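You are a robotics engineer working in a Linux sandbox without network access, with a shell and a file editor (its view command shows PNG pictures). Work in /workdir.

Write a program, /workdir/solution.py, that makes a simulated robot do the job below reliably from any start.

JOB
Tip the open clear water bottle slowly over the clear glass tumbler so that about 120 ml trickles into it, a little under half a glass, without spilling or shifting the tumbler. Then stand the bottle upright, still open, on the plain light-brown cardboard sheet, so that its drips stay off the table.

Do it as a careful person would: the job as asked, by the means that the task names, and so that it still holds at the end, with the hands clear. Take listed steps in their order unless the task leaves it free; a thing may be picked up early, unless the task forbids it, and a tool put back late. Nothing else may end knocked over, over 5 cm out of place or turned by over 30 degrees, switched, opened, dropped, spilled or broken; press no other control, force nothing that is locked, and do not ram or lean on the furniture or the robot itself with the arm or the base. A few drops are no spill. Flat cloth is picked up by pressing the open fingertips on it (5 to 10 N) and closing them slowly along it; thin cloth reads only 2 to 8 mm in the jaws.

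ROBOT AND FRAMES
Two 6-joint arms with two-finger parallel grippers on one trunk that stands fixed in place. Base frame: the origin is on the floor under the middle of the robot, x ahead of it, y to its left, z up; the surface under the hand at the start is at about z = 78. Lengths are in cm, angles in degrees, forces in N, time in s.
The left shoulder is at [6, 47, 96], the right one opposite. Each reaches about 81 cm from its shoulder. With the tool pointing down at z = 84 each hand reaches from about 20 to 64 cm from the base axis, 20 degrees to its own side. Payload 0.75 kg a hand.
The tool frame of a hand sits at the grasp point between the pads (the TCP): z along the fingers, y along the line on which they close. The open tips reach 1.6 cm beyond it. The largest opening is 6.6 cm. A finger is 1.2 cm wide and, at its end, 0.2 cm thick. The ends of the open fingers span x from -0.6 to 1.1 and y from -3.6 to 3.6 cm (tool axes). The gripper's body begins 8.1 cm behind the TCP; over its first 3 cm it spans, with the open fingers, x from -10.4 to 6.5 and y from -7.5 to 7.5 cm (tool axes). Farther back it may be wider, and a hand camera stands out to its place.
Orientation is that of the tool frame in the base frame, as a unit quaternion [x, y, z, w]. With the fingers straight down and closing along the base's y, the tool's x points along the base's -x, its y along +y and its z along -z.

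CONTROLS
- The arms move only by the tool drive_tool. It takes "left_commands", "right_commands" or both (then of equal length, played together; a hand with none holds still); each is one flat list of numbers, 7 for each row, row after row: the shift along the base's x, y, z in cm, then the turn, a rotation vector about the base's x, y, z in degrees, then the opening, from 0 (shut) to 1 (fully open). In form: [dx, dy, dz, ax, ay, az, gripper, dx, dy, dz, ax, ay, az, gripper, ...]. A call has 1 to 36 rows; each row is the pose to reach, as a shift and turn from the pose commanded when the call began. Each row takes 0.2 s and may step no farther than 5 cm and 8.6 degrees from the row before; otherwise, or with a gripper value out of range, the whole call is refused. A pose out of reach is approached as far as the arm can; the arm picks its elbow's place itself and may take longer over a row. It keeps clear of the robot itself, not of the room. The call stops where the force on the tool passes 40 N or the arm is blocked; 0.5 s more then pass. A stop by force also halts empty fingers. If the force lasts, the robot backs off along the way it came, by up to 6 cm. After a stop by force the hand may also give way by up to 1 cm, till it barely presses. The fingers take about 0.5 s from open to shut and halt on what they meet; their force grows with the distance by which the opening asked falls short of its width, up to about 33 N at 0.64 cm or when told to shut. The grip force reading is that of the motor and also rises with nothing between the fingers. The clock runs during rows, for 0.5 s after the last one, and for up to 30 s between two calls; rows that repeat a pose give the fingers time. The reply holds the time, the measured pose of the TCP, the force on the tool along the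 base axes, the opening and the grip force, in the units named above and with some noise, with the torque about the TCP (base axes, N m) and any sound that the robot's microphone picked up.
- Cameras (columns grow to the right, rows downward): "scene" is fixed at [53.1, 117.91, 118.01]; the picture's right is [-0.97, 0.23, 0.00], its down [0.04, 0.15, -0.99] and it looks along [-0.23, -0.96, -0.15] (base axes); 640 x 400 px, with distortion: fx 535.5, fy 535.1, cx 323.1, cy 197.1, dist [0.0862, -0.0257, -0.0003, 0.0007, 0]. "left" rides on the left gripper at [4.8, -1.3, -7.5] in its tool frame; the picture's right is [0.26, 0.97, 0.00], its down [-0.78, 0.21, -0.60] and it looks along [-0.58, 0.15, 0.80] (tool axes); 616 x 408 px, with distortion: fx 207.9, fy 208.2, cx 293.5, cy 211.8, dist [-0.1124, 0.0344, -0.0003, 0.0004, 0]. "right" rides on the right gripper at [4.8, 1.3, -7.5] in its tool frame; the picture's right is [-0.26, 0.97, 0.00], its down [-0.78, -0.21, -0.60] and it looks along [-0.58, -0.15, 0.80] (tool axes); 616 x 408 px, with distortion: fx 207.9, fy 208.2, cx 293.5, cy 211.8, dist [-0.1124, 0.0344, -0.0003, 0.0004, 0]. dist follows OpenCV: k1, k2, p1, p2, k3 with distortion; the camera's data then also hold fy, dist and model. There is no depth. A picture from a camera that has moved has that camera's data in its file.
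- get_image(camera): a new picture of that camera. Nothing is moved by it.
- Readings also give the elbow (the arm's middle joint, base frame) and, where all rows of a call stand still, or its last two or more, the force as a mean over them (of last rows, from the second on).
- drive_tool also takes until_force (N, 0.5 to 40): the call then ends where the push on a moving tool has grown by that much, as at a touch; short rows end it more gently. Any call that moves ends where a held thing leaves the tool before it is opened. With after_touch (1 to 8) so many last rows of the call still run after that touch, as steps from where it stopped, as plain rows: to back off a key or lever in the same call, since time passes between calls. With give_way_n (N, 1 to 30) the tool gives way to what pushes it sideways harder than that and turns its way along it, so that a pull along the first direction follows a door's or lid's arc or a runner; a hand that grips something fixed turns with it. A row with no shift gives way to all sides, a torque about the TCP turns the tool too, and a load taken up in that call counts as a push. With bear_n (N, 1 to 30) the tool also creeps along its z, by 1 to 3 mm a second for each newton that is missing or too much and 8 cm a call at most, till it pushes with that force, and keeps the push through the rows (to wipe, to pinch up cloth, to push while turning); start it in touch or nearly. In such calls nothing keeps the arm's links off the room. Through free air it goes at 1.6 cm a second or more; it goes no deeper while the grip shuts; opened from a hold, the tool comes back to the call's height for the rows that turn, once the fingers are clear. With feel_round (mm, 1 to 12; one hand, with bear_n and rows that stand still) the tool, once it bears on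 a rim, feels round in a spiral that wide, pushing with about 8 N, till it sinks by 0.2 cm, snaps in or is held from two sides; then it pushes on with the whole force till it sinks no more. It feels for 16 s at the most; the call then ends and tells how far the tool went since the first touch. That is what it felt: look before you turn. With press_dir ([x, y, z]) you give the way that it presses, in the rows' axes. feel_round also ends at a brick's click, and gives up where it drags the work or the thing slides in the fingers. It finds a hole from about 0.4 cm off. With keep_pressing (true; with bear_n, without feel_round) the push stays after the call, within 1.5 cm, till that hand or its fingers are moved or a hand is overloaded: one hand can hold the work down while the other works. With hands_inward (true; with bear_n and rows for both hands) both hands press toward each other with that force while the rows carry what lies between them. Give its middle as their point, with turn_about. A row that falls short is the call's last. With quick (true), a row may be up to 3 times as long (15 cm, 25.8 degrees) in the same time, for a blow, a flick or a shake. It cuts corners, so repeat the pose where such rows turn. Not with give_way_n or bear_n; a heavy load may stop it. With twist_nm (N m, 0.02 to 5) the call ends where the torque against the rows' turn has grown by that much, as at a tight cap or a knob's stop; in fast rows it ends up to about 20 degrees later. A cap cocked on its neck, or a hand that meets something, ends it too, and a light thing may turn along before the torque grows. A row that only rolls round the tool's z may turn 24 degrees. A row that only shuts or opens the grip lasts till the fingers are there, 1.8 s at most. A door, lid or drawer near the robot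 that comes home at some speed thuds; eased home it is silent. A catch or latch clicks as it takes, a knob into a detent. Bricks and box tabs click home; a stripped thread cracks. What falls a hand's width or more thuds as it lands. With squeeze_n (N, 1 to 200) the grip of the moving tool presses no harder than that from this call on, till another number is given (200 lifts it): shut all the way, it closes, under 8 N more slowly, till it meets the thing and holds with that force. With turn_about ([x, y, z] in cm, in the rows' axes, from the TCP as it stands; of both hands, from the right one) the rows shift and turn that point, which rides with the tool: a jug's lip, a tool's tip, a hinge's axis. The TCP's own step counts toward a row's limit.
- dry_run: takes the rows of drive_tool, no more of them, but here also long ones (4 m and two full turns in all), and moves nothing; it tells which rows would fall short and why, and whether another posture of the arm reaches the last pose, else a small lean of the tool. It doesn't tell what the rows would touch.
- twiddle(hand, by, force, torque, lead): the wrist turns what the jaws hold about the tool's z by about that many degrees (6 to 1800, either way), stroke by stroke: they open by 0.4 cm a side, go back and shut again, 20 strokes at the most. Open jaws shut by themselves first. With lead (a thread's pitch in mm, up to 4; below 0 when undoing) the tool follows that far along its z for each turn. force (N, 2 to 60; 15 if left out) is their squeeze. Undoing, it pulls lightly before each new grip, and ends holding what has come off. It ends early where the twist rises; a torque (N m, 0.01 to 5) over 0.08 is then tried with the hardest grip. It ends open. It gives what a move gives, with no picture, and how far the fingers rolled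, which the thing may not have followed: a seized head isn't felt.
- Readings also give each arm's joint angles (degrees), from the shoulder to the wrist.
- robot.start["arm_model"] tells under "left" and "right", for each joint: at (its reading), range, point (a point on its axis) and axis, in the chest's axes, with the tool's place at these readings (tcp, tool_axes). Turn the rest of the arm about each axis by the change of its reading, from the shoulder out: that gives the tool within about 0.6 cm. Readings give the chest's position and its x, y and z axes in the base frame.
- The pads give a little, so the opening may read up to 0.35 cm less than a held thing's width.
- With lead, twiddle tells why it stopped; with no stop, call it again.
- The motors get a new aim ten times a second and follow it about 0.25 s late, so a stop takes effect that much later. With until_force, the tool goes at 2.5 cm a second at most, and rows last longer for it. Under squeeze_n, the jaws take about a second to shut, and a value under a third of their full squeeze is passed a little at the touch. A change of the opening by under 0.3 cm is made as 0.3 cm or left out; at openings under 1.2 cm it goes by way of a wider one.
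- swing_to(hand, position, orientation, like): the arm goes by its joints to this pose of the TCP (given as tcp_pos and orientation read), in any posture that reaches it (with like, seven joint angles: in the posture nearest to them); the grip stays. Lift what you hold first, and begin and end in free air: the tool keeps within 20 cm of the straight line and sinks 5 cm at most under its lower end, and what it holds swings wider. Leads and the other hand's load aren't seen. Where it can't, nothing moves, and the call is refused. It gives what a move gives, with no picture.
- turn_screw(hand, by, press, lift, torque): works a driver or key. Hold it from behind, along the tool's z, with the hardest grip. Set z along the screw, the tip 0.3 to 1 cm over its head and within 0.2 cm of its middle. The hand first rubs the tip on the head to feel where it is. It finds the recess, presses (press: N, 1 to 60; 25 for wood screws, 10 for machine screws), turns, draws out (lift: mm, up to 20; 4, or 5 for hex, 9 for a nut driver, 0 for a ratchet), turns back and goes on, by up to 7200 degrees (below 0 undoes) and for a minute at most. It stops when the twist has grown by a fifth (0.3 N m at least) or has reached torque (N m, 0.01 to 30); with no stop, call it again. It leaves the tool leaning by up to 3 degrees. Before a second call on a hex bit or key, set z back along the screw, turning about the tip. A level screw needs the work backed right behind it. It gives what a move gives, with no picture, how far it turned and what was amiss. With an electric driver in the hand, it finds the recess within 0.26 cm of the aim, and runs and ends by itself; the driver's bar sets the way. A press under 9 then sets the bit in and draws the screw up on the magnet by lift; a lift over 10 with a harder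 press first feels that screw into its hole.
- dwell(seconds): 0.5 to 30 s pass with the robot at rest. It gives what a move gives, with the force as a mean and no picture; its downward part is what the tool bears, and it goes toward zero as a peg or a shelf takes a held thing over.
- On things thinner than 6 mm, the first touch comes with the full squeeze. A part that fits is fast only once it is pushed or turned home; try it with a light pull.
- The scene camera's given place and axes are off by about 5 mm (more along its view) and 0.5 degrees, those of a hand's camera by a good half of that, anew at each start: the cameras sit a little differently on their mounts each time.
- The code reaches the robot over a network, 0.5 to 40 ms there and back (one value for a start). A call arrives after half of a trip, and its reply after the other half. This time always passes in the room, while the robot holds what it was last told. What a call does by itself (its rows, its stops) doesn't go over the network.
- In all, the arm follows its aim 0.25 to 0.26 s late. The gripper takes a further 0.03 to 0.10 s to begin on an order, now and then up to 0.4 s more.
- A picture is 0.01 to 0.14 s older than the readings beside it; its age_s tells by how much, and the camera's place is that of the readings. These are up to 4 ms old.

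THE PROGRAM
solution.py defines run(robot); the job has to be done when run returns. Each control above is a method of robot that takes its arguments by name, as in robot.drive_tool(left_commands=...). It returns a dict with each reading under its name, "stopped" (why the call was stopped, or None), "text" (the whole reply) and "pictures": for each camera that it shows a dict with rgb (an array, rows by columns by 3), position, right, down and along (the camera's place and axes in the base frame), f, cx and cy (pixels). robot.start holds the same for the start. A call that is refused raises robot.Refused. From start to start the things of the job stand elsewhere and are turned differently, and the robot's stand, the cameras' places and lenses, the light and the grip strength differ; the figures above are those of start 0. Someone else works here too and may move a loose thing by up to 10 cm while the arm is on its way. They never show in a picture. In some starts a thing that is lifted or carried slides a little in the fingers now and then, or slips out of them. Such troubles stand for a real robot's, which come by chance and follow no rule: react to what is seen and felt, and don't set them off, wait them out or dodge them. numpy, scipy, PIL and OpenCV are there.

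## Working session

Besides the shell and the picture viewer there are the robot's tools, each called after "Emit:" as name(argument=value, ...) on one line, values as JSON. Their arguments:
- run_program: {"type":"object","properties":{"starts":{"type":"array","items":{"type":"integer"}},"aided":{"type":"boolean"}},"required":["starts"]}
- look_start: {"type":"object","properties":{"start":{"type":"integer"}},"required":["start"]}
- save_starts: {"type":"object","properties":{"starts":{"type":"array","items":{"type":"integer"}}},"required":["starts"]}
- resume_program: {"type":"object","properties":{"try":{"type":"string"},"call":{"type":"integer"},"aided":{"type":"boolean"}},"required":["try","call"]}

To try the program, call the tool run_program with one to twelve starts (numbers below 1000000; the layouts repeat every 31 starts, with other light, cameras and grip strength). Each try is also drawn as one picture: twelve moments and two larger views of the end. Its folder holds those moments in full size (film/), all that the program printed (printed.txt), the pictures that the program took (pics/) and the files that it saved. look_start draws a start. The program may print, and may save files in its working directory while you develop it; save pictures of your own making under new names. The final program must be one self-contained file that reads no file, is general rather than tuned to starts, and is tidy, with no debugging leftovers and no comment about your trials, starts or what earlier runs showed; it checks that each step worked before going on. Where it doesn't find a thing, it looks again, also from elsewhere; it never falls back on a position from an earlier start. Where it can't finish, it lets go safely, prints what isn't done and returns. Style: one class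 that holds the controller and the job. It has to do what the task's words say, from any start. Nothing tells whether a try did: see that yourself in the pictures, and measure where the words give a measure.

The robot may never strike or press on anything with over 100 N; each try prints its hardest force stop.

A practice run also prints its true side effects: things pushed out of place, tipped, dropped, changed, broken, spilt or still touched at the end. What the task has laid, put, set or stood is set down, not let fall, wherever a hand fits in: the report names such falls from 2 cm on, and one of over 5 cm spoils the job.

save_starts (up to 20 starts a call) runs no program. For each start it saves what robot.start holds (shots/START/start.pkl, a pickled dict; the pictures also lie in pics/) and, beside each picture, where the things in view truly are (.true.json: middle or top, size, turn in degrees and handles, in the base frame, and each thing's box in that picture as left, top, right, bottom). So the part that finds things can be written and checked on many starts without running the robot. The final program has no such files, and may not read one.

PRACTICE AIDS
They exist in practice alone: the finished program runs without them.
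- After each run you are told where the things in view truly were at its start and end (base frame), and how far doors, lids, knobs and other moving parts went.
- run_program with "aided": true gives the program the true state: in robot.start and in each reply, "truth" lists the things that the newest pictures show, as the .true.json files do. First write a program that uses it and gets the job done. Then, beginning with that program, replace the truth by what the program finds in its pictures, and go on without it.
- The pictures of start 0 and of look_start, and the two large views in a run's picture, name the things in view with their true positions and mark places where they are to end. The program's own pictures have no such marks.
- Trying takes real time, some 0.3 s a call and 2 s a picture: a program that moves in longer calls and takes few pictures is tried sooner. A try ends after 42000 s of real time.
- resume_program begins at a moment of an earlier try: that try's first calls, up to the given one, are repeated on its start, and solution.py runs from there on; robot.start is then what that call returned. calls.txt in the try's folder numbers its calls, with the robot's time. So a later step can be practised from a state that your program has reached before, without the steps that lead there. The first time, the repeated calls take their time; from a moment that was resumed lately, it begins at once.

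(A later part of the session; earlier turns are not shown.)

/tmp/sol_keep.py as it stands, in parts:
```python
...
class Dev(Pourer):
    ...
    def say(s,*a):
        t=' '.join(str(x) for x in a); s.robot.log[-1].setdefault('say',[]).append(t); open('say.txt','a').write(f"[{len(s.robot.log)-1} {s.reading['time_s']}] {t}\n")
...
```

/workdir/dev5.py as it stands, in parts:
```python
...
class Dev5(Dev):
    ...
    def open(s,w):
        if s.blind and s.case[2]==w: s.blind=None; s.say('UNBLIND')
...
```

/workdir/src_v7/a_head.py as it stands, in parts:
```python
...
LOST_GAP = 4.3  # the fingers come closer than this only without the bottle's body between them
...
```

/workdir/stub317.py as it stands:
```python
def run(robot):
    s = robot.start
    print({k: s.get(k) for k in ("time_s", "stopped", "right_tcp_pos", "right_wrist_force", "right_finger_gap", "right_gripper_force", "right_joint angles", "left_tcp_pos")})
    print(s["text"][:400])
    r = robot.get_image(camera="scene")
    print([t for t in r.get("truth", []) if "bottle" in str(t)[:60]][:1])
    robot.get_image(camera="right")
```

Emit:
resume_program(try="046_start317", call=42, aided=true)

```text
start 317: the program ran to its end; ended at 44 s after 2 calls; force stops 1, the hardest at 40 N; side effects: water is still touched; something was spilt; picture: runs/047_start317/film.png
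truly, at the start (base frame, cm): water bottle middle [45.5, -3.4, 88.6], turned 151.0 degrees; tumbler middle [31.5, 9.0, 82.6], turned -51.0 degrees; packing board middle [36.4, -28.1, 78.1], turned -65.0 degrees
truly, at the end (base frame, cm): water bottle middle [44.9, 0.7, 88.9], turned 162.0 degrees; tumbler middle [31.5, 9.0, 82.6], turned -51.0 degrees; packing board middle [36.4, -28.1, 78.1], turned -65.0 degrees; lid middle [63.0, -5.0, 78.6], turned -90.0 degrees; middle table drawer middle [44.8, -12.5, 65.7], slid to 0.0 (shut 0.0, open 33.0); kitchen scale middle [63.0, -27.0, 78.9], turned -90.0 degrees; poetry book cover middle [63.0, 31.7, 81.1], turned to -0.0 degrees (shut 0.0, open 180.0); book middle [63.0, 31.2, 79.5], turned -90.0 degrees; kitchen scale tare button middle [54.4, -32.5, 79.9], slid to -0.0 (shut 0.0, open 0.2); pencil middle [81.5, -4.0, 78.4], turned -81.0 degrees; spray bottle trigger middle [81.7, -16.6, 100.5], turned to -0.0 degrees (shut 0.0, open 20.0); sponge middle [82.5, 13.5, 79.6]; spray bottle middle [83.0, -20.0, 91.5], turned -70.0 degrees
truly, parts that move: kitchen scale tare button slides from 0 (shut) to 2 (open) mm: -0 at the start, -0 to -0 on the way, -0 at the end; middle table drawer slides from 0 (shut) to 330 (open) mm: 0 at the start, 0 to 0 on the way, 0 at the end; spray bottle trigger turns from 0 (shut) to 20 (open) degrees: -0 at the start, -0 to -0 on the way, -0 at the end; poetry book cover turns from 0 (shut) to 180 (open) degrees: -0 at the start, -0 to -0 on the way, -0 at the end
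{'time_s': 44.1, 'stopped': 'stopped in row 4 (right hand): the force on the tool passed its limit at 40 N (the readings are from after the stop); the commanded pose is now the measured one', 'right_tcp_pos': [45.68, 0.92, 94.9], 'right_wrist_force': [3.8, 2.5, 0.2], 'right_finger_gap': 4.53, 'right_gripper_force': 15.8, 'right_joint angles': [50.1, 30.6, 0.0, 101.7, -1.7, -31.4, 4.5], 'left_tcp_pos': [24.04, 20.19, 112.98]}
time_s: 44.1
left_tcp_pos: [24.04, 20.19, 112.98]
left_orientation: [0.519, 0.839, -0.093, 0.133]
left_wrist_force: [-0.1, -0.9, 1.3]
left_moment: [0.18, 0.02, 0.05]
left_finger_gap: 6.6
left_gripper_force: 0.0
left_joint angles: [53.5, -17.7, 0.0, 97.1, 4.3, 82.4, -10.0]
left_elbow: [3.91, 49.79, 126.42]
right_tcp_pos: [45.68, 0.92, 94.9]
right_orientation: [-0.312, 0.705, 0.291, 0.567]
right_wri
[{'name': 'water bottle', 'centre': [44.9, 0.7, 88.9], 'size': [6.4, 6.4, 21.3], 'yaw': 162.0, 'tilt': 8, 'foot_top_z': [77.7, 100.0]}]
```

Emit:
resume_program(try="046_start317", call=43, aided=true)

```text
start 317: the program ran to its end; ended at 46 s after 2 calls; force stops 1, the hardest at 40 N; side effects: water is still touched; something was spilt; picture: runs/048_start317/film.png
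truly, at the start (base frame, cm): water bottle middle [45.5, -3.4, 88.6], turned 151.0 degrees; tumbler middle [31.5, 9.0, 82.6], turned -51.0 degrees; packing board middle [36.4, -28.1, 78.1], turned -65.0 degrees
truly, at the end (base frame, cm): water bottle middle [44.8, 0.7, 88.9], turned 162.0 degrees; tumbler middle [31.5, 9.0, 82.6], turned -51.0 degrees; packing board middle [36.4, -28.1, 78.1], turned -65.0 degrees; lid middle [63.0, -5.0, 78.6], turned -90.0 degrees; middle table drawer middle [44.8, -12.5, 65.7], slid to 0.0 (shut 0.0, open 33.0); kitchen scale middle [63.0, -27.0, 78.9], turned -90.0 degrees; poetry book cover middle [63.0, 31.7, 81.1], turned to -0.0 degrees (shut 0.0, open 180.0); book middle [63.0, 31.2, 79.5], turned -90.0 degrees; kitchen scale tare button middle [54.4, -32.5, 79.9], slid to -0.0 (shut 0.0, open 0.2); pencil middle [81.5, -4.0, 78.4], turned -81.0 degrees; spray bottle trigger middle [81.7, -16.6, 100.5], turned to -0.0 degrees (shut 0.0, open 20.0); sponge middle [82.5, 13.5, 79.6]; spray bottle middle [83.0, -20.0, 91.5], turned -70.0 degrees
truly, parts that move: middle table drawer slides from 0 (shut) to 330 (open) mm: 0 at the start, 0 to 0 on the way, 0 at the end; poetry book cover turns from 0 (shut) to 180 (open) degrees: -0 at the start, -0 to -0 on the way, -0 at the end; kitchen scale tare button slides from 0 (shut) to 2 (open) mm: -0 at the start, -0 to -0 on the way, -0 at the end; spray bottle trigger turns from 0 (shut) to 20 (open) degrees: -0 at the start, -0 to -0 on the way, -0 at the end
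{'time_s': 45.5, 'stopped': None, 'right_tcp_pos': [45.47, 0.92, 94.86], 'right_wrist_force': [6.8, 5.3, 11.7], 'right_finger_gap': 4.21, 'right_gripper_force': 13.2, 'right_joint angles': [50.5, 30.5, 0.0, 102.1, -0.4, -32.1, 3.3], 'left_tcp_pos': [24.04, 20.19, 112.98]}
time_s: 45.5
left_tcp_pos: [24.04, 20.19, 112.98]
left_orientation: [0.519, 0.839, -0.093, 0.133]
left_wrist_force: [-0.1, -0.8, 1.2]
left_moment: [0.17, 0.02, 0.05]
left_finger_gap: 6.6
left_gripper_force: 0.0
left_joint angles: [53.4, -17.7, 0.0, 97.1, 4.3, 82.4, -10.0]
left_elbow: [3.91, 49.79, 126.42]
right_tcp_pos: [45.47, 0.92, 94.86]
right_orientation: [-0.31, 0.704, 0.289, 0.571]
right_wri
[{'name': 'water bottle', 'centre': [44.8, 0.7, 88.9], 'size': [6.4, 6.4, 21.3], 'yaw': 162.0, 'tilt': 8, 'foot_top_z': [77.7, 100.0]}]
```

```bash
cd /workdir && cp solution.py stub317.py && cp final_v7.py solution.py
```

```text
(no output)
```

View /workdir/runs/047_start317/film.png

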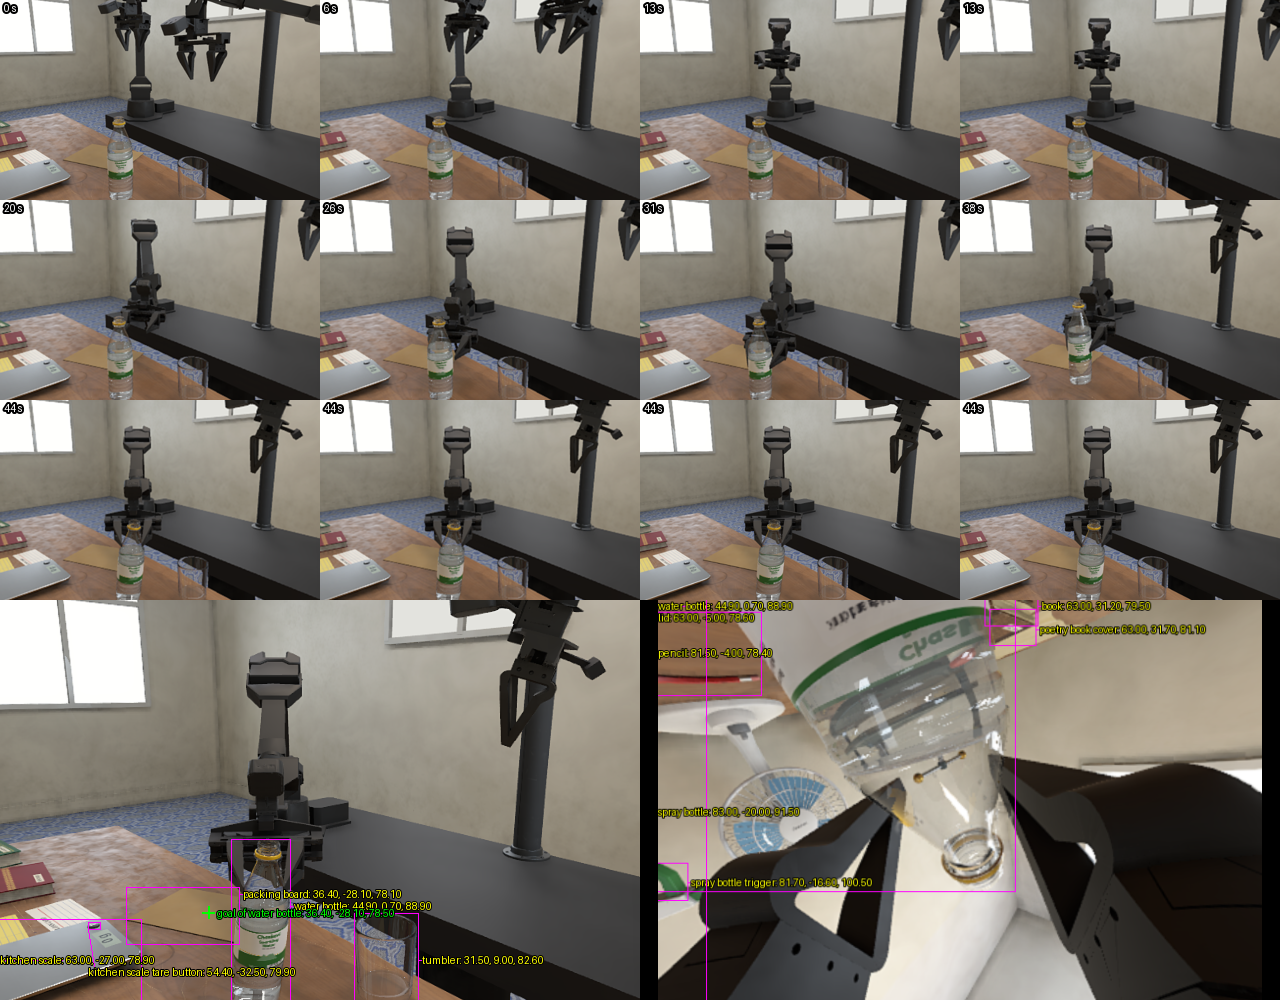

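```bash
cd /workdir && cp stub317.py solution.py
```

```text
(no output)
```

Emit:
resume_program(try="046_start317", call=38, aided=true)

```text
start 317: the program ran to its end; ended at 38 s after 2 calls; force stops 0; side effects: water is still touched; picture: runs/049_start317/film.png
truly, at the start (base frame, cm): water bottle middle [45.5, -3.4, 88.6], turned 151.0 degrees; tumbler middle [31.5, 9.0, 82.6], turned -51.0 degrees; packing board middle [36.4, -28.1, 78.1], turned -65.0 degrees
truly, at the end (base frame, cm): water bottle middle [45.3, -3.6, 93.0], turned 151.0 degrees; tumbler middle [31.5, 9.0, 82.6], turned -51.0 degrees; packing board middle [36.4, -28.1, 78.1], turned -65.0 degrees; lid middle [63.0, -5.0, 78.6], turned -90.0 degrees; middle table drawer middle [44.8, -12.5, 65.7], slid to 0.0 (shut 0.0, open 33.0); kitchen scale middle [63.0, -27.0, 78.9], turned -90.0 degrees; kitchen scale tare button middle [54.4, -32.5, 79.9], slid to -0.0 (shut 0.0, open 0.2); pencil middle [81.5, -4.0, 78.4], turned -81.0 degrees; spray bottle trigger middle [81.7, -16.6, 100.5], turned to -0.0 degrees (shut 0.0, open 20.0); poetry book cover middle [63.0, 31.7, 81.1], turned to -0.0 degrees (shut 0.0, open 180.0); book middle [63.0, 31.2, 79.5], turned -90.0 degrees; spray bottle middle [83.0, -20.0, 91.5], turned -70.0 degrees; sponge middle [82.5, 13.5, 79.6]; index card middle [55.5, -45.0, 78.0], turned -85.0 degrees
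truly, parts that move: kitchen scale tare button slides from 0 (shut) to 2 (open) mm: -0 at the start, -0 to -0 on the way, -0 at the end; middle table drawer slides from 0 (shut) to 330 (open) mm: 0 at the start, 0 to 0 on the way, 0 at the end; spray bottle trigger turns from 0 (shut) to 20 (open) degrees: -0 at the start, -0 to -0 on the way, -0 at the end; poetry book cover turns from 0 (shut) to 180 (open) degrees: -0 at the start, -0 to -0 on the way, -0 at the end
{'time_s': 37.8, 'stopped': None, 'right_tcp_pos': [45.77, -4.47, 92.03], 'right_wrist_force': [5.9, 6.5, -15.6], 'right_finger_gap': 5.65, 'right_gripper_force': 14.2, 'right_joint angles': [51.8, 28.5, 0.0, 110.4, 24.2, -36.9, -12.8], 'left_tcp_pos': [24.01, 20.22, 112.96]}
taken
[{'name': 'water bottle', 'centre': [45.3, -3.6, 93.0], 'size': [6.4, 6.4, 21.3], 'yaw': 151.0, 'tilt': 0, 'foot_top_z': [82.3, 103.6]}]
```

Emit:
resume_program(try="046_start317", call=41, aided=true)

```text
start 317: the program ran to its end; ended at 43 s after 2 calls; force stops 0; side effects: water is still touched; something was spilt; picture: runs/050_start317/film.png
truly, at the start (base frame, cm): water bottle middle [45.5, -3.4, 88.6], turned 151.0 degrees; tumbler middle [31.5, 9.0, 82.6], turned -51.0 degrees; packing board middle [36.4, -28.1, 78.1], turned -65.0 degrees
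truly, at the end (base frame, cm): water bottle middle [44.7, 0.7, 88.9], turned 163.0 degrees; tumbler middle [31.5, 9.0, 82.6], turned -51.0 degrees; packing board middle [36.4, -28.1, 78.1], turned -65.0 degrees; lid middle [63.0, -5.0, 78.6], turned -90.0 degrees; middle table drawer middle [44.8, -12.5, 65.7], slid to 0.0 (shut 0.0, open 33.0); kitchen scale middle [63.0, -27.0, 78.9], turned -90.0 degrees; poetry book cover middle [63.0, 31.7, 81.1], turned to -0.0 degrees (shut 0.0, open 180.0); book middle [63.0, 31.2, 79.5], turned -90.0 degrees; kitchen scale tare button middle [54.4, -32.5, 79.9], slid to -0.0 (shut 0.0, open 0.2); pencil middle [81.5, -4.0, 78.4], turned -81.0 degrees; spray bottle trigger middle [81.7, -16.6, 100.5], turned to -0.0 degrees (shut 0.0, open 20.0); sponge middle [82.5, 13.5, 79.6]; spray bottle middle [83.0, -20.0, 91.5], turned -70.0 degrees
truly, parts that move: middle table drawer slides from 0 (shut) to 330 (open) mm: 0 at the start, 0 to 0 on the way, 0 at the end; kitchen scale tare button slides from 0 (shut) to 2 (open) mm: -0 at the start, -0 to -0 on the way, -0 at the end; spray bottle trigger turns from 0 (shut) to 20 (open) degrees: -0 at the start, -0 to -0 on the way, -0 at the end; poetry book cover turns from 0 (shut) to 180 (open) degrees: -0 at the start, -0 to -0 on the way, -0 at the end
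{'time_s': 42.6, 'stopped': None, 'right_tcp_pos': [45.4, 0.93, 94.88], 'right_wrist_force': [-7.4, -11.1, 22.4], 'right_finger_gap': 4.54, 'right_gripper_force': 18.2, 'right_joint angles': [50.2, 30.3, 0.0, 102.1, -2.5, -31.5, 4.2], 'left_tcp_pos': [24.04, 20.18, 112.98]}
time_s: 42.6
left_tcp_pos: [24.04, 20.18, 112.98]
left_orientation: [0.519, 0.839, -0.093, 0.133]
left_wrist_force: [-0.1, -1.0, 1.5]
left_moment: [0.19, 0.03, 0.05]
left_finger_gap: 6.6
left_gripper_force: 0.0
left_joint angles: [53.5, -17.7, 0.0, 97.1, 4.3, 82.4, -10.0]
left_elbow: [3.91, 49.79, 126.42]
right_tcp_pos: [45.4, 0.93, 94.88]
right_orientation: [-0.32, 0.701, 0.288, 0.568]
right_wris
[{'name': 'water bottle', 'centre': [44.7, 0.7, 88.9], 'size': [6.4, 6.4, 21.3], 'yaw': 163.0, 'tilt': 8, 'foot_top_z': [77.7, 100.0]}]
```

Emit:
resume_program(try="046_start317", call=62, aided=true)

```text
start 317: the program ran to its end; ended at 68 s after 2 calls; force stops 1, the hardest at 40 N; side effects: something was spilt; picture: runs/051_start317/film.png
truly, at the start (base frame, cm): water bottle middle [45.5, -3.4, 88.6], turned 151.0 degrees; tumbler middle [31.5, 9.0, 82.6], turned -51.0 degrees; packing board middle [36.4, -28.1, 78.1], turned -65.0 degrees
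truly, at the end (base frame, cm): water bottle middle [45.1, -0.9, 88.6], turned 162.0 degrees; tumbler middle [31.5, 9.0, 82.6], turned -51.0 degrees; packing board middle [36.4, -28.1, 78.1], turned -65.0 degrees
truly, parts that move: middle table drawer slides from 0 (shut) to 330 (open) mm: 0 at the start, 0 to 0 on the way, 0 at the end; poetry book cover turns from 0 (shut) to 180 (open) degrees: -0 at the start, -0 to -0 on the way, -0 at the end; kitchen scale tare button slides from 0 (shut) to 2 (open) mm: -0 at the start, -0 to -0 on the way, -0 at the end; spray bottle trigger turns from 0 (shut) to 20 (open) degrees: -0 at the start, -0 to -0 on the way, -0 at the end
{'time_s': 68.2, 'stopped': None, 'right_tcp_pos': [29.01, -16.14, 116.34], 'right_wrist_force': [7.2, 12.9, 9.7], 'right_finger_gap': 6.6, 'right_gripper_force': 0.1, 'right_joint angles': [62.8, -5.1, 0.0, 79.6, -18.4, 87.9, 48.2], 'left_tcp_pos': [29.23, 16.16, 116.3]}
taken
[{'name': 'water bottle', 'centre': [45.1, -0.9, 88.6], 'size': [6.4, 6.4, 21.3], 'yaw': 162.0, 'tilt': 0, 'foot_top_z': [78.0, 99.3]}]
```

```bash
cd /workdir && cp final_v7.py solution.py
```

```text
(no output)
```

```bash
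cd /workdir && sed -i 's/s\["text"\]\[:400\]/s["text"][-260:]/' stub317.py && cp stub317.py solution.py
```

```text
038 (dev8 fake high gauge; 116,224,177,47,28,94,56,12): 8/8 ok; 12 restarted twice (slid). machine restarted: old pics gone
final_v6.py = plain build (SQUEEZE 16, new gauge) = solution.py; unaided from 240 on (run 039..)
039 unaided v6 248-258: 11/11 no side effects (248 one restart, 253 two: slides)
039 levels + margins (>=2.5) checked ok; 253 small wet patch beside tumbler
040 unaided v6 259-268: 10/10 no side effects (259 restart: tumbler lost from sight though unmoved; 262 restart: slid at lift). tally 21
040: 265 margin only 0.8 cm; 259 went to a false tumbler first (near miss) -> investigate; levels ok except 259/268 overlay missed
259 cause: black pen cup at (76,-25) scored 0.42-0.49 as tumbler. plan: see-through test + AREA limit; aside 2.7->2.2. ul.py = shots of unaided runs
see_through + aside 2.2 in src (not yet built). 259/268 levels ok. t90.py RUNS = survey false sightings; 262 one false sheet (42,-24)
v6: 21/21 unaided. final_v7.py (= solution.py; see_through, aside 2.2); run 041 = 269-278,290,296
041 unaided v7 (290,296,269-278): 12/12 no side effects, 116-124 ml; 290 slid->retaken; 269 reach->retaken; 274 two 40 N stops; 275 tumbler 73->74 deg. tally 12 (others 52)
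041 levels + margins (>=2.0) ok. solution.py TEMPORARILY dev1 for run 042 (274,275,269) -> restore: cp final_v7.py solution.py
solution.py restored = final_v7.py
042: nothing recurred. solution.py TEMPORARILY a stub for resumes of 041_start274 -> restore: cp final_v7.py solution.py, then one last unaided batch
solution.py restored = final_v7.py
```

Emit:
resume_program(try="046_start317", call=39, aided=true)

```text
start 317: the program ran to its end; ended at 40 s after 2 calls; force stops 0; side effects: water is still touched; something was spilt; picture: runs/052_start317/film.png
truly, at the start (base frame, cm): water bottle middle [45.5, -3.4, 88.6], turned 151.0 degrees; tumbler middle [31.5, 9.0, 82.6], turned -51.0 degrees; packing board middle [36.4, -28.1, 78.1], turned -65.0 degrees
truly, at the end (base frame, cm): water bottle middle [44.5, -0.3, 88.8], turned 159.0 degrees; tumbler middle [31.5, 9.0, 82.6], turned -51.0 degrees; packing board middle [36.4, -28.1, 78.1], turned -65.0 degrees; lid middle [63.0, -5.0, 78.6], turned -90.0 degrees; middle table drawer middle [44.8, -12.5, 65.7], slid to 0.0 (shut 0.0, open 33.0); kitchen scale middle [63.0, -27.0, 78.9], turned -90.0 degrees; kitchen scale tare button middle [54.4, -32.5, 79.9], slid to -0.0 (shut 0.0, open 0.2); poetry book cover middle [63.0, 31.7, 81.1], turned to -0.0 degrees (shut 0.0, open 180.0); book middle [63.0, 31.2, 79.5], turned -90.0 degrees; pencil middle [81.5, -4.0, 78.4], turned -81.0 degrees; spray bottle trigger middle [81.7, -16.6, 100.5], turned to -0.0 degrees (shut 0.0, open 20.0); sponge middle [82.5, 13.5, 79.6]; spray bottle middle [83.0, -20.0, 91.5], turned -70.0 degrees
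truly, parts that move: middle table drawer slides from 0 (shut) to 330 (open) mm: 0 at the start, 0 to 0 on the way, 0 at the end; kitchen scale tare button slides from 0 (shut) to 2 (open) mm: -0 at the start, -0 to -0 on the way, -0 at the end; spray bottle trigger turns from 0 (shut) to 20 (open) degrees: -0 at the start, -0 to -0 on the way, -0 at the end; poetry book cover turns from 0 (shut) to 180 (open) degrees: -0 at the start, -0 to -0 on the way, -0 at the end
{'time_s': 40.0, 'stopped': 'stopped in row 4 (right hand): the held thing left the tool; the commanded pose is now the measured one', 'right_tcp_pos': [45.1, -0.46, 94.83], 'right_wrist_force': [-1.0, -2.7, -0.7], 'right_finger_gap': 4.56, 'right_gripper_force': 15.9, 'right_joint angles': [51.0, 28.5, 0.0, 105.2, 5.7, -32.4, -0.1], 'left_tcp_pos': [24.03, 20.18, 112.99]}
oints allow a turn about the tool's z of: [170.0, -170.0]
chest position: [0.0, -0.01, 96.0]
chest axes: [[1.0, 0.0, 0.0], [0.0, 1.0, 0.0], [0.0, 0.0, 1.0]]
stopped in row 4 (right hand): the held thing left the tool; the commanded pose is now the measured one
[{'name': 'water bottle', 'centre': [44.5, -0.3, 88.8], 'size': [6.4, 6.4, 21.3], 'yaw': 159.0, 'tilt': 5, 'foot_top_z': [77.8, 99.8]}]
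```

Emit:
resume_program(try="046_start317", call=40, aided=true)

```text
start 317: the program ran to its end; ended at 41 s after 2 calls; force stops 0; side effects: water is still touched; something was spilt; picture: runs/053_start317/film.png
truly, at the start (base frame, cm): water bottle middle [45.5, -3.4, 88.6], turned 151.0 degrees; tumbler middle [31.5, 9.0, 82.6], turned -51.0 degrees; packing board middle [36.4, -28.1, 78.1], turned -65.0 degrees
truly, at the end (base frame, cm): water bottle middle [44.8, 0.5, 88.8], turned 162.0 degrees; tumbler middle [31.5, 9.0, 82.6], turned -51.0 degrees; packing board middle [36.4, -28.1, 78.1], turned -65.0 degrees; lid middle [63.0, -5.0, 78.6], turned -90.0 degrees; middle table drawer middle [44.8, -12.5, 65.7], slid to 0.0 (shut 0.0, open 33.0); kitchen scale middle [63.0, -27.0, 78.9], turned -90.0 degrees; poetry book cover middle [63.0, 31.7, 81.1], turned to -0.0 degrees (shut 0.0, open 180.0); book middle [63.0, 31.2, 79.5], turned -90.0 degrees; kitchen scale tare button middle [54.4, -32.5, 79.9], slid to -0.0 (shut 0.0, open 0.2); pencil middle [81.5, -4.0, 78.4], turned -81.0 degrees; spray bottle trigger middle [81.7, -16.6, 100.5], turned to -0.0 degrees (shut 0.0, open 20.0); sponge middle [82.5, 13.5, 79.6]; spray bottle middle [83.0, -20.0, 91.5], turned -70.0 degrees
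truly, parts that move: middle table drawer slides from 0 (shut) to 330 (open) mm: 0 at the start, 0 to 0 on the way, 0 at the end; kitchen scale tare button slides from 0 (shut) to 2 (open) mm: -0 at the start, -0 to -0 on the way, -0 at the end; spray bottle trigger turns from 0 (shut) to 20 (open) degrees: -0 at the start, -0 to -0 on the way, -0 at the end; poetry book cover turns from 0 (shut) to 180 (open) degrees: -0 at the start, -0 to -0 on the way, -0 at the end
{'time_s': 41.3, 'stopped': None, 'right_tcp_pos': [45.46, 0.6, 94.88], 'right_wrist_force': [-4.9, -8.9, 12.1], 'right_finger_gap': 4.49, 'right_gripper_force': 16.5, 'right_joint angles': [50.4, 30.1, 0.0, 102.7, 0.1, -32.0, 3.1], 'left_tcp_pos': [24.03, 20.18, 112.99]}
nt angles: [50.4, 30.1, 0.0, 102.7, 0.1, -32.0, 3.1]
right_elbow: [18.9, -31.51, 119.0]
right joints allow a turn about the tool's z of: [170.0, -180.0]
chest position: [-0.01, -0.01, 96.0]
chest axes: [[1.0, 0.0, 0.0002], [0.0, 1.0, 0.0], [-0.0002, 0.0, 1.0]]
[{'name': 'water bottle', 'centre': [44.8, 0.5, 88.8], 'size': [6.4, 6.4, 21.3], 'yaw': 162.0, 'tilt': 7, 'foot_top_z': [77.7, 100.0]}]
```

```bash
cd /workdir && cp final_v7.py solution.py
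```

```text
(no output)
```

```bash
cd /workdir
cat dev1.py; cat t42.py; cat sm.sh; grep -l "left the tool" runs/*/printed.txt; ls runs | awk -F_ '{print $1}' | uniq | tr '\n' ' '; grep -n "LOST_GAP\|def grip_is_good" -A0 src/*.py; grep -n "def grip_is_good" -A14 src/*.py; grep -n "def fit_grip" -A32 src/*.py
```

```text
def true_err(r,P):
    return ' '.join(f"{n[0]}{(P.place(n)-r.true(m))[:2]}" for n,m in [('bottle','water bottle'),('tumbler','tumbler'),('sheet','packing board')] if m in r.truth)
class Dev(Pourer):
    def __init__(s,r):
        Pourer.__init__(s,r); r.log[0]['mounts']={h:dict(axes=m.axes,given=m.given,position=m.position) for h,m in s.mounts.items()}
        for n in 'survey reach_for_bottle close_in measure_grip take_bottle carry come_alongside aim trickle pour set_down stand_bottle back_off locate glimpse lift set_fingers on_sheet put_away withdraw'.split(): s.wrap(n)
    def say(s,*a):
        t=' '.join(str(x) for x in a); s.robot.log[-1].setdefault('say',[]).append(t); open('say.txt','a').write(f"[{len(s.robot.log)-1} {s.reading['time_s']}] {t}\n")
    def wrap(s,n):
        f=getattr(s,n)
        def g(*a,**k):
            try: v=f(*a,**k)
            except (Setback,Failure) as e: s.say(n,'RAISED',type(e).__name__,e); raise
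            r=s.robot; b=r.truth.get('water bottle',{})
            o=f"{n} {[x for x in a if isinstance(x,str)] or ''} -> {v if not isinstance(v,SimpleNamespace) else 'ok'} {s.hand}"
            if n in('survey','spot'): o+=' '+true_err(r,s)+(f" at {s.place(a[1])[:2]}" if n=='spot' else '')
            elif s.grip is not None and s.hand and n not in ('glimpse','locate','take_bottle','pour','carry'):
                ft,ax=s.held_bottle(); u=usual_grip()
                o+=f" gap {s.gap(s.hand)} grip {np.round(s.grip.foot+9.5*s.grip.axis,1)} {np.round(np.degrees(np.cross(u.axis,s.grip.axis)))} mid {np.round(ft+10.65*ax,1)} tilt {tilt(ax):.1f}"
            if n=='measure_grip': o+=f" q {getattr(s.grip,'quality',0):.2f}"
            if n in('measure_grip','close_in','stand_bottle'): o+=f" TRUE {b.get('centre')} {b.get('tilt')}"
            if n=='trickle':
                o+=f" level {s.level:.2f} vol {s.poured():.0f}"; print(f"trickle {v} {s.poured():.0f} ml",end='; ')
            if n=='come_alongside' and v: s.robot.log[-1]['scene']=(v.tumbler.foot,v.tumbler.axis); o+=f" match {v.tumbler.match}"
            s.say(o); return v
        setattr(s,n,g)
    def look(s,h):
        sh=Pourer.look(s,h); d=s.robot.log[-1]; d['shot']=(sh.tcp,sh.tool); d['state']=s.state.copy(); d['grip']=None if s.grip is None else (s.grip.foot,s.grip.axis); d['hand']=s.hand; d['level']=s.level; d['sheet_yaw']=s.sheet_yaw
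        d['held']=None if s.grip is None else s.held_bottle(); s.last_shot=sh; return sh
    def send(s,rows,**k):
        try: v=Pourer.send(s,rows,**k)
        finally:
            s.robot.log[-1]['pose']={h:s.pose(h) for h in SIDES}
            if s.reading['stopped']: s.say('STOP',list(rows),s.reading['stopped'][:150])
        return v
    def move(s,goals,*a,**k):
        v=Pourer.move(s,goals,*a,**k)
        if not v: s.say('SHORT',{h:round(s.way_to(h,g),1) for h,g in goals.items()},s.robot.log[-1]['where'][4:])
        return v
    def gauge(s,shot,scene,*a):
        shows=Pourer.gauge(s,shot,scene,*a); s.trace(shot,scene,floor_greyness(shot,scene.tumbler),0,shows); return shows
    def trace(s,shot,scene,wet,rate,shows):
        ft,ax=s.held_bottle(); b=s.robot.truth.get('water bottle',{})
        s.say(f"  tilt {tilt(ax):.1f} ({b.get('tilt')}) wet {wet:.3f} level {s.level:.2f} {shows} vol {s.poured():.0f} rate {rate:.1f} lip {lip_of(ft,ax)+scene.offset-scene.tumbler.point} off {scene.offset}")
def job(r):
    P=Dev(r)
    try: P.run()
    finally: print(P.hand,'t',P.reading['time_s'],'calls',len(r.log),'stops',sum(bool(d.get('stopped')) for d in r.log))
def run(robot): dev_run(robot,job)
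import re,glob,sys
for p in sys.argv[1:]:
  for f in sorted(glob.glob(f'/workdir/runs/{p}_start*/say.txt')):
    out=[];last=None
    for l in open(f):
        m=re.match(r'\[(\d+) ([\d.]+)\] measure_grip +-> (\w+) \w+ gap ([\d.]+) grip \[(.*?)\] \[(.*?)\]',l)
        if 'trickle ' in l: out.append('POUR')
        if 'close_in' in l: out.append('TAKE'); last=None
        if 'RAISED' in l and out[-1]!='RAISED': out.append('RAISED')
        if m:
            g=[float(x) for x in m.group(5).split()]; s=float(m.group(6).split()[1])
            if last is None or abs(s-last[1])>2.5 or abs(g[0]-last[0])>.35: out.append(f"{float(m.group(2)):.0f}s:{m.group(4)}/{g[0]},{g[2]}/{s:.0f}"); last=(g[0],s)
    print(f.split('/')[3],' '.join(out))
#!/bin/bash
# one line of oddities per run
for d in $(ls -d /workdir/runs/$1_start* | sort -t t -k3 -n); do r=$(basename $d)
echo "$r: $(grep -h 'STOP\|SHORT\|RAISED\|-> False\|close_in -> None\|reach_for_bottle -> None\|come_alongside -> None' $d/say.txt | sed -E 's/^\[([0-9]+) [0-9.]+\]/\1/; s/np.float64//g; s/ gap .*//; s/row [0-9]+ .*(force|blocked).*/\1/; s/[][{}()'"'"':,]//g; s/ move//; s/-> //; s/ +/ /g' | cut -c1-50 | head -${2:-9} | tr '\n' ';')"
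done
runs/052_start317/printed.txt
003 004 005 006 007 008 009 010 011 012 013 014 015 016 017 018 019 020 021 022 023 024 025 026 027 028 029 030 031 032 033 034 035 036 037 038 039 040 041 042 043 044 045 046 047 048 049 050 051 052 053 src/a_head.py:52:LOST_GAP = 4.3  # the fingers come closer than this only without the bottle's body between them
--
src/d_plan.py:104:def grip_is_good(grip):
--
src/e_job.py:119:        if self.grip is not None and self.gap(self.hand) < LOST_GAP:
--
src/e_job.py:622:        if self.grip is not None and self.gap(self.hand) > LOST_GAP:
src/d_plan.py:104:def grip_is_good(grip):
src/d_plan.py-105-    """Whether the bottle lies in the fingers nearly enough as planned to be tipped."""
src/d_plan.py-106-    usual = usual_grip()
src/d_plan.py-107-    slide = grip.foot - usual.foot + GRIP_HEIGHT * (grip.axis - usual.axis)
src/d_plan.py-108-    return np.linalg.norm(slide) < 3.0 and grip.axis @ usual.axis > np.cos(np.radians(7.5))
src/d_plan.py-109-
src/d_plan.py-110-
src/d_plan.py-111-def lip_of(foot, axis):
src/d_plan.py-112-    """The lowest point of the bottle's mouth."""
src/d_plan.py-113-    return foot + BOTTLE_HEIGHT * axis - MOUTH_RADIUS * unit(UP - axis * axis[2] + 1e-9)
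src/d_plan.py-114-
src/d_plan.py-115-
src/d_plan.py-116-def rolled(upright, grip, sense, angle):
src/d_plan.py-117-    """The tool rolled about its fingers till the bottle is tipped by angle, to the left for sense 1."""
src/d_plan.py-118-    rolls = np.arange(0.0, 125.0, 5.0)
src/c_find.py:124:def fit_grip(shot, grip, gap):
src/c_find.py-125-    """The held bottle's foot and axis in the tool's frame; it may have slid and swung on the pads."""
src/c_find.py-126-    pad = grip.foot - grip.axis * (grip.foot @ grip.axis)
src/c_find.py-127-
src/c_find.py-128-    def pose(x, slide):
src/c_find.py-129-        swing = turn([0, x[3], x[4]])
src/c_find.py-130-        return pad + x[:3] + swing @ (grip.foot - pad + slide * grip.axis), swing @ grip.axis
src/c_find.py-131-
src/c_find.py-132-    def outline(foot, axis):
src/c_find.py-133-        return bottle_outline(shot, shot.tcp + shot.tool @ foot, shot.tool @ axis, (gap / 2 + BOTTLE_RADIUS) / 2)
src/c_find.py-134-
src/c_find.py-135-    def search(slide, swing, spread):
src/c_find.py-136-        start = np.array([0, 0, 0, swing, 0])
src/c_find.py-137-        x, match, in_view = align(shot, lambda x: outline(*pose(start + x, slide)), spread)
src/c_find.py-138-        lower, upper = np.maximum(match * in_view + 0.12 * (1 - in_view), 0.05)[:2]
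src/c_find.py-139-        ring = max(match[-1] * in_view[-1], 0.03)
src/c_find.py-140-        foot, axis = pose(start + x, slide)
src/c_find.py-141-        return SimpleNamespace(foot=foot, axis=axis, quality=np.cbrt(lower * upper * ring) * (axis @ grip.axis) ** 2)
src/c_find.py-142-
src/c_find.py-143-    narrow, wide = [0.25, 0.1, 0.15, 1.5, 0.7], [0.8, 0.2, 0.4, 5, 1.2]
src/c_find.py-144-    fits = [search(0, 0, narrow), search(0, 0, wide), search(-1.5, 0, wide)]
src/c_find.py-145-    if best_fit(fits, 0.35) is None:
src/c_find.py-146-        fits += [search(slide, swing, wide) for slide in (0, -3) for swing in (0, -12, 12, -24, 24, -36)]
src/c_find.py-147-    return best_fit(fits, 0.2)
src/c_find.py-148-
src/c_find.py-149-
src/c_find.py-150-def fit_tumbler(shot, foot, shift):
src/c_find.py-151-    fit = fit_standing(shot, tumbler_outline, foot, UP, RIM_HEIGHT, shift, 4.0)
src/c_find.py-152-    rim, floor, *_ = fit.match * fit.in_view
src/c_find.py-153-    return sighting(fit, RIM_HEIGHT, 6e-5 / np.clip(rim, 0.2, 0.5) ** 2, rim ** 0.75 * min(floor, 0.5) ** 0.25)
src/c_find.py-154-
src/c_find.py-155-
src/c_find.py-156-def confirm_tumbler(shot, foot, shift=1.5):
```

```bash
cd /workdir && grep -H "left the tool" runs/*/say.txt | cut -c1-150; python3 - <<'E'
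import re,glob,numpy as np
rows=[]
for f in sorted(glob.glob('runs/0[234]*_start*/say.txt')):
    g=[float(m.group(1)) for m in re.finditer(r'measure_grip +-> \w+ \w+ gap ([\d.]+)',open(f).read())]
    if g: rows.append((min(g),max(g),f.split('/')[1]))
print(len(rows)); 
for r in sorted(rows)[:14]: print(r)
E
cat devlib.py | head -60; cat build.sh
```

```text
runs/019_start9/say.txt:[54 55.4] STOP ['left'] stopped in row 3 (left hand): the held thing left the tool; the commanded pose is now the measured one
runs/023_start4/say.txt:[454 435.0] STOP ['left'] stopped in row 4 (left hand): the held thing left the tool; the commanded pose is now the measured o
runs/029_start159/say.txt:[170 171.0] STOP ['left'] stopped in row 4 (left hand): the held thing left the tool; the commanded pose is now the measured
98
(3.94, 5.64, '029_start159')
(4.35, 5.78, '023_start4')
(4.51, 5.74, '037_start116')
(4.77, 5.66, '023_start11')
(4.82, 5.59, '027_start94')
(4.86, 5.18, '020_start24')
(5.06, 5.33, '020_start4')
(5.06, 5.74, '023_start17')
(5.18, 5.37, '020_start11')
(5.19, 5.34, '020_start19')
(5.21, 5.37, '020_start21')
(5.22, 5.57, '028_start62')
(5.26, 5.36, '020_start22')
(5.28, 5.32, '020_start15')


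# ======== dev harness
import pickle as _pickle, traceback as _tb, time as _time
np.set_printoptions(precision=2, suppress=True, linewidth=200)
class Proxy:
    def __init__(s, robot):
        s._r = robot; s.start = robot.start; s.Refused = robot.Refused; s.log = []; s.truth = {}; s.marks = []
        s._note('start', {}, robot.start)
    def _note(s, name, kw, rep):
        t = rep.get('truth')
        if t:
            for th in (t['things'] if isinstance(t, dict) else t): s.truth[th['name']] = th
        d = {k: v for k, v in rep.items() if k not in ('pictures', 'text', 'truth')}
        d['call'] = name; d['kw'] = kw; d['cams'] = list(rep.get('pictures') or {})
        if t: d['truth'] = {th['name']: th for th in (t['things'] if isinstance(t, dict) else t) if th['name'] in ('water bottle', 'tumbler', 'packing board', 'kitchen scale')}
        import sys
        f = sys._getframe(2); names = []
        while f and len(names) < 6: names.append(f.f_code.co_name); f = f.f_back
        d['where'] = names
        if 'sound' in rep.get('text', '') or 'heard' in rep.get('text', ''): d['text'] = rep['text']
        s.log.append(d)
    def __getattr__(s, name):
        f = getattr(s._r, name)
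        def call(**kw):
            try: rep = f(**kw)
            except s.Refused as e:
                s.log.append(dict(call=name, kw=kw, refused=str(e), cams=[], where=[])); raise
            s._note(name, kw, rep); return rep
        return call
    def true(s, name): return at_height(s.truth[name]['centre'], 78.0)
    def save(s): _pickle.dump(s.log, open('log.pkl', 'wb'))
def dev_run(robot, job):
    p = Proxy(robot)
    try: job(p)
    except Exception: print(_tb.format_exc()[-1500:])
    finally: p.save()
#!/bin/bash
# build.sh [dev file]
cd /workdir
if [ -z "$1" ]; then cat src/[a-z]_*.py > solution.py; else cat src/[a-z]_*.py devlib.py "$@" > solution.py; fi
python3 -c "import ast;ast.parse(open('solution.py').read())" && wc -l solution.py
```

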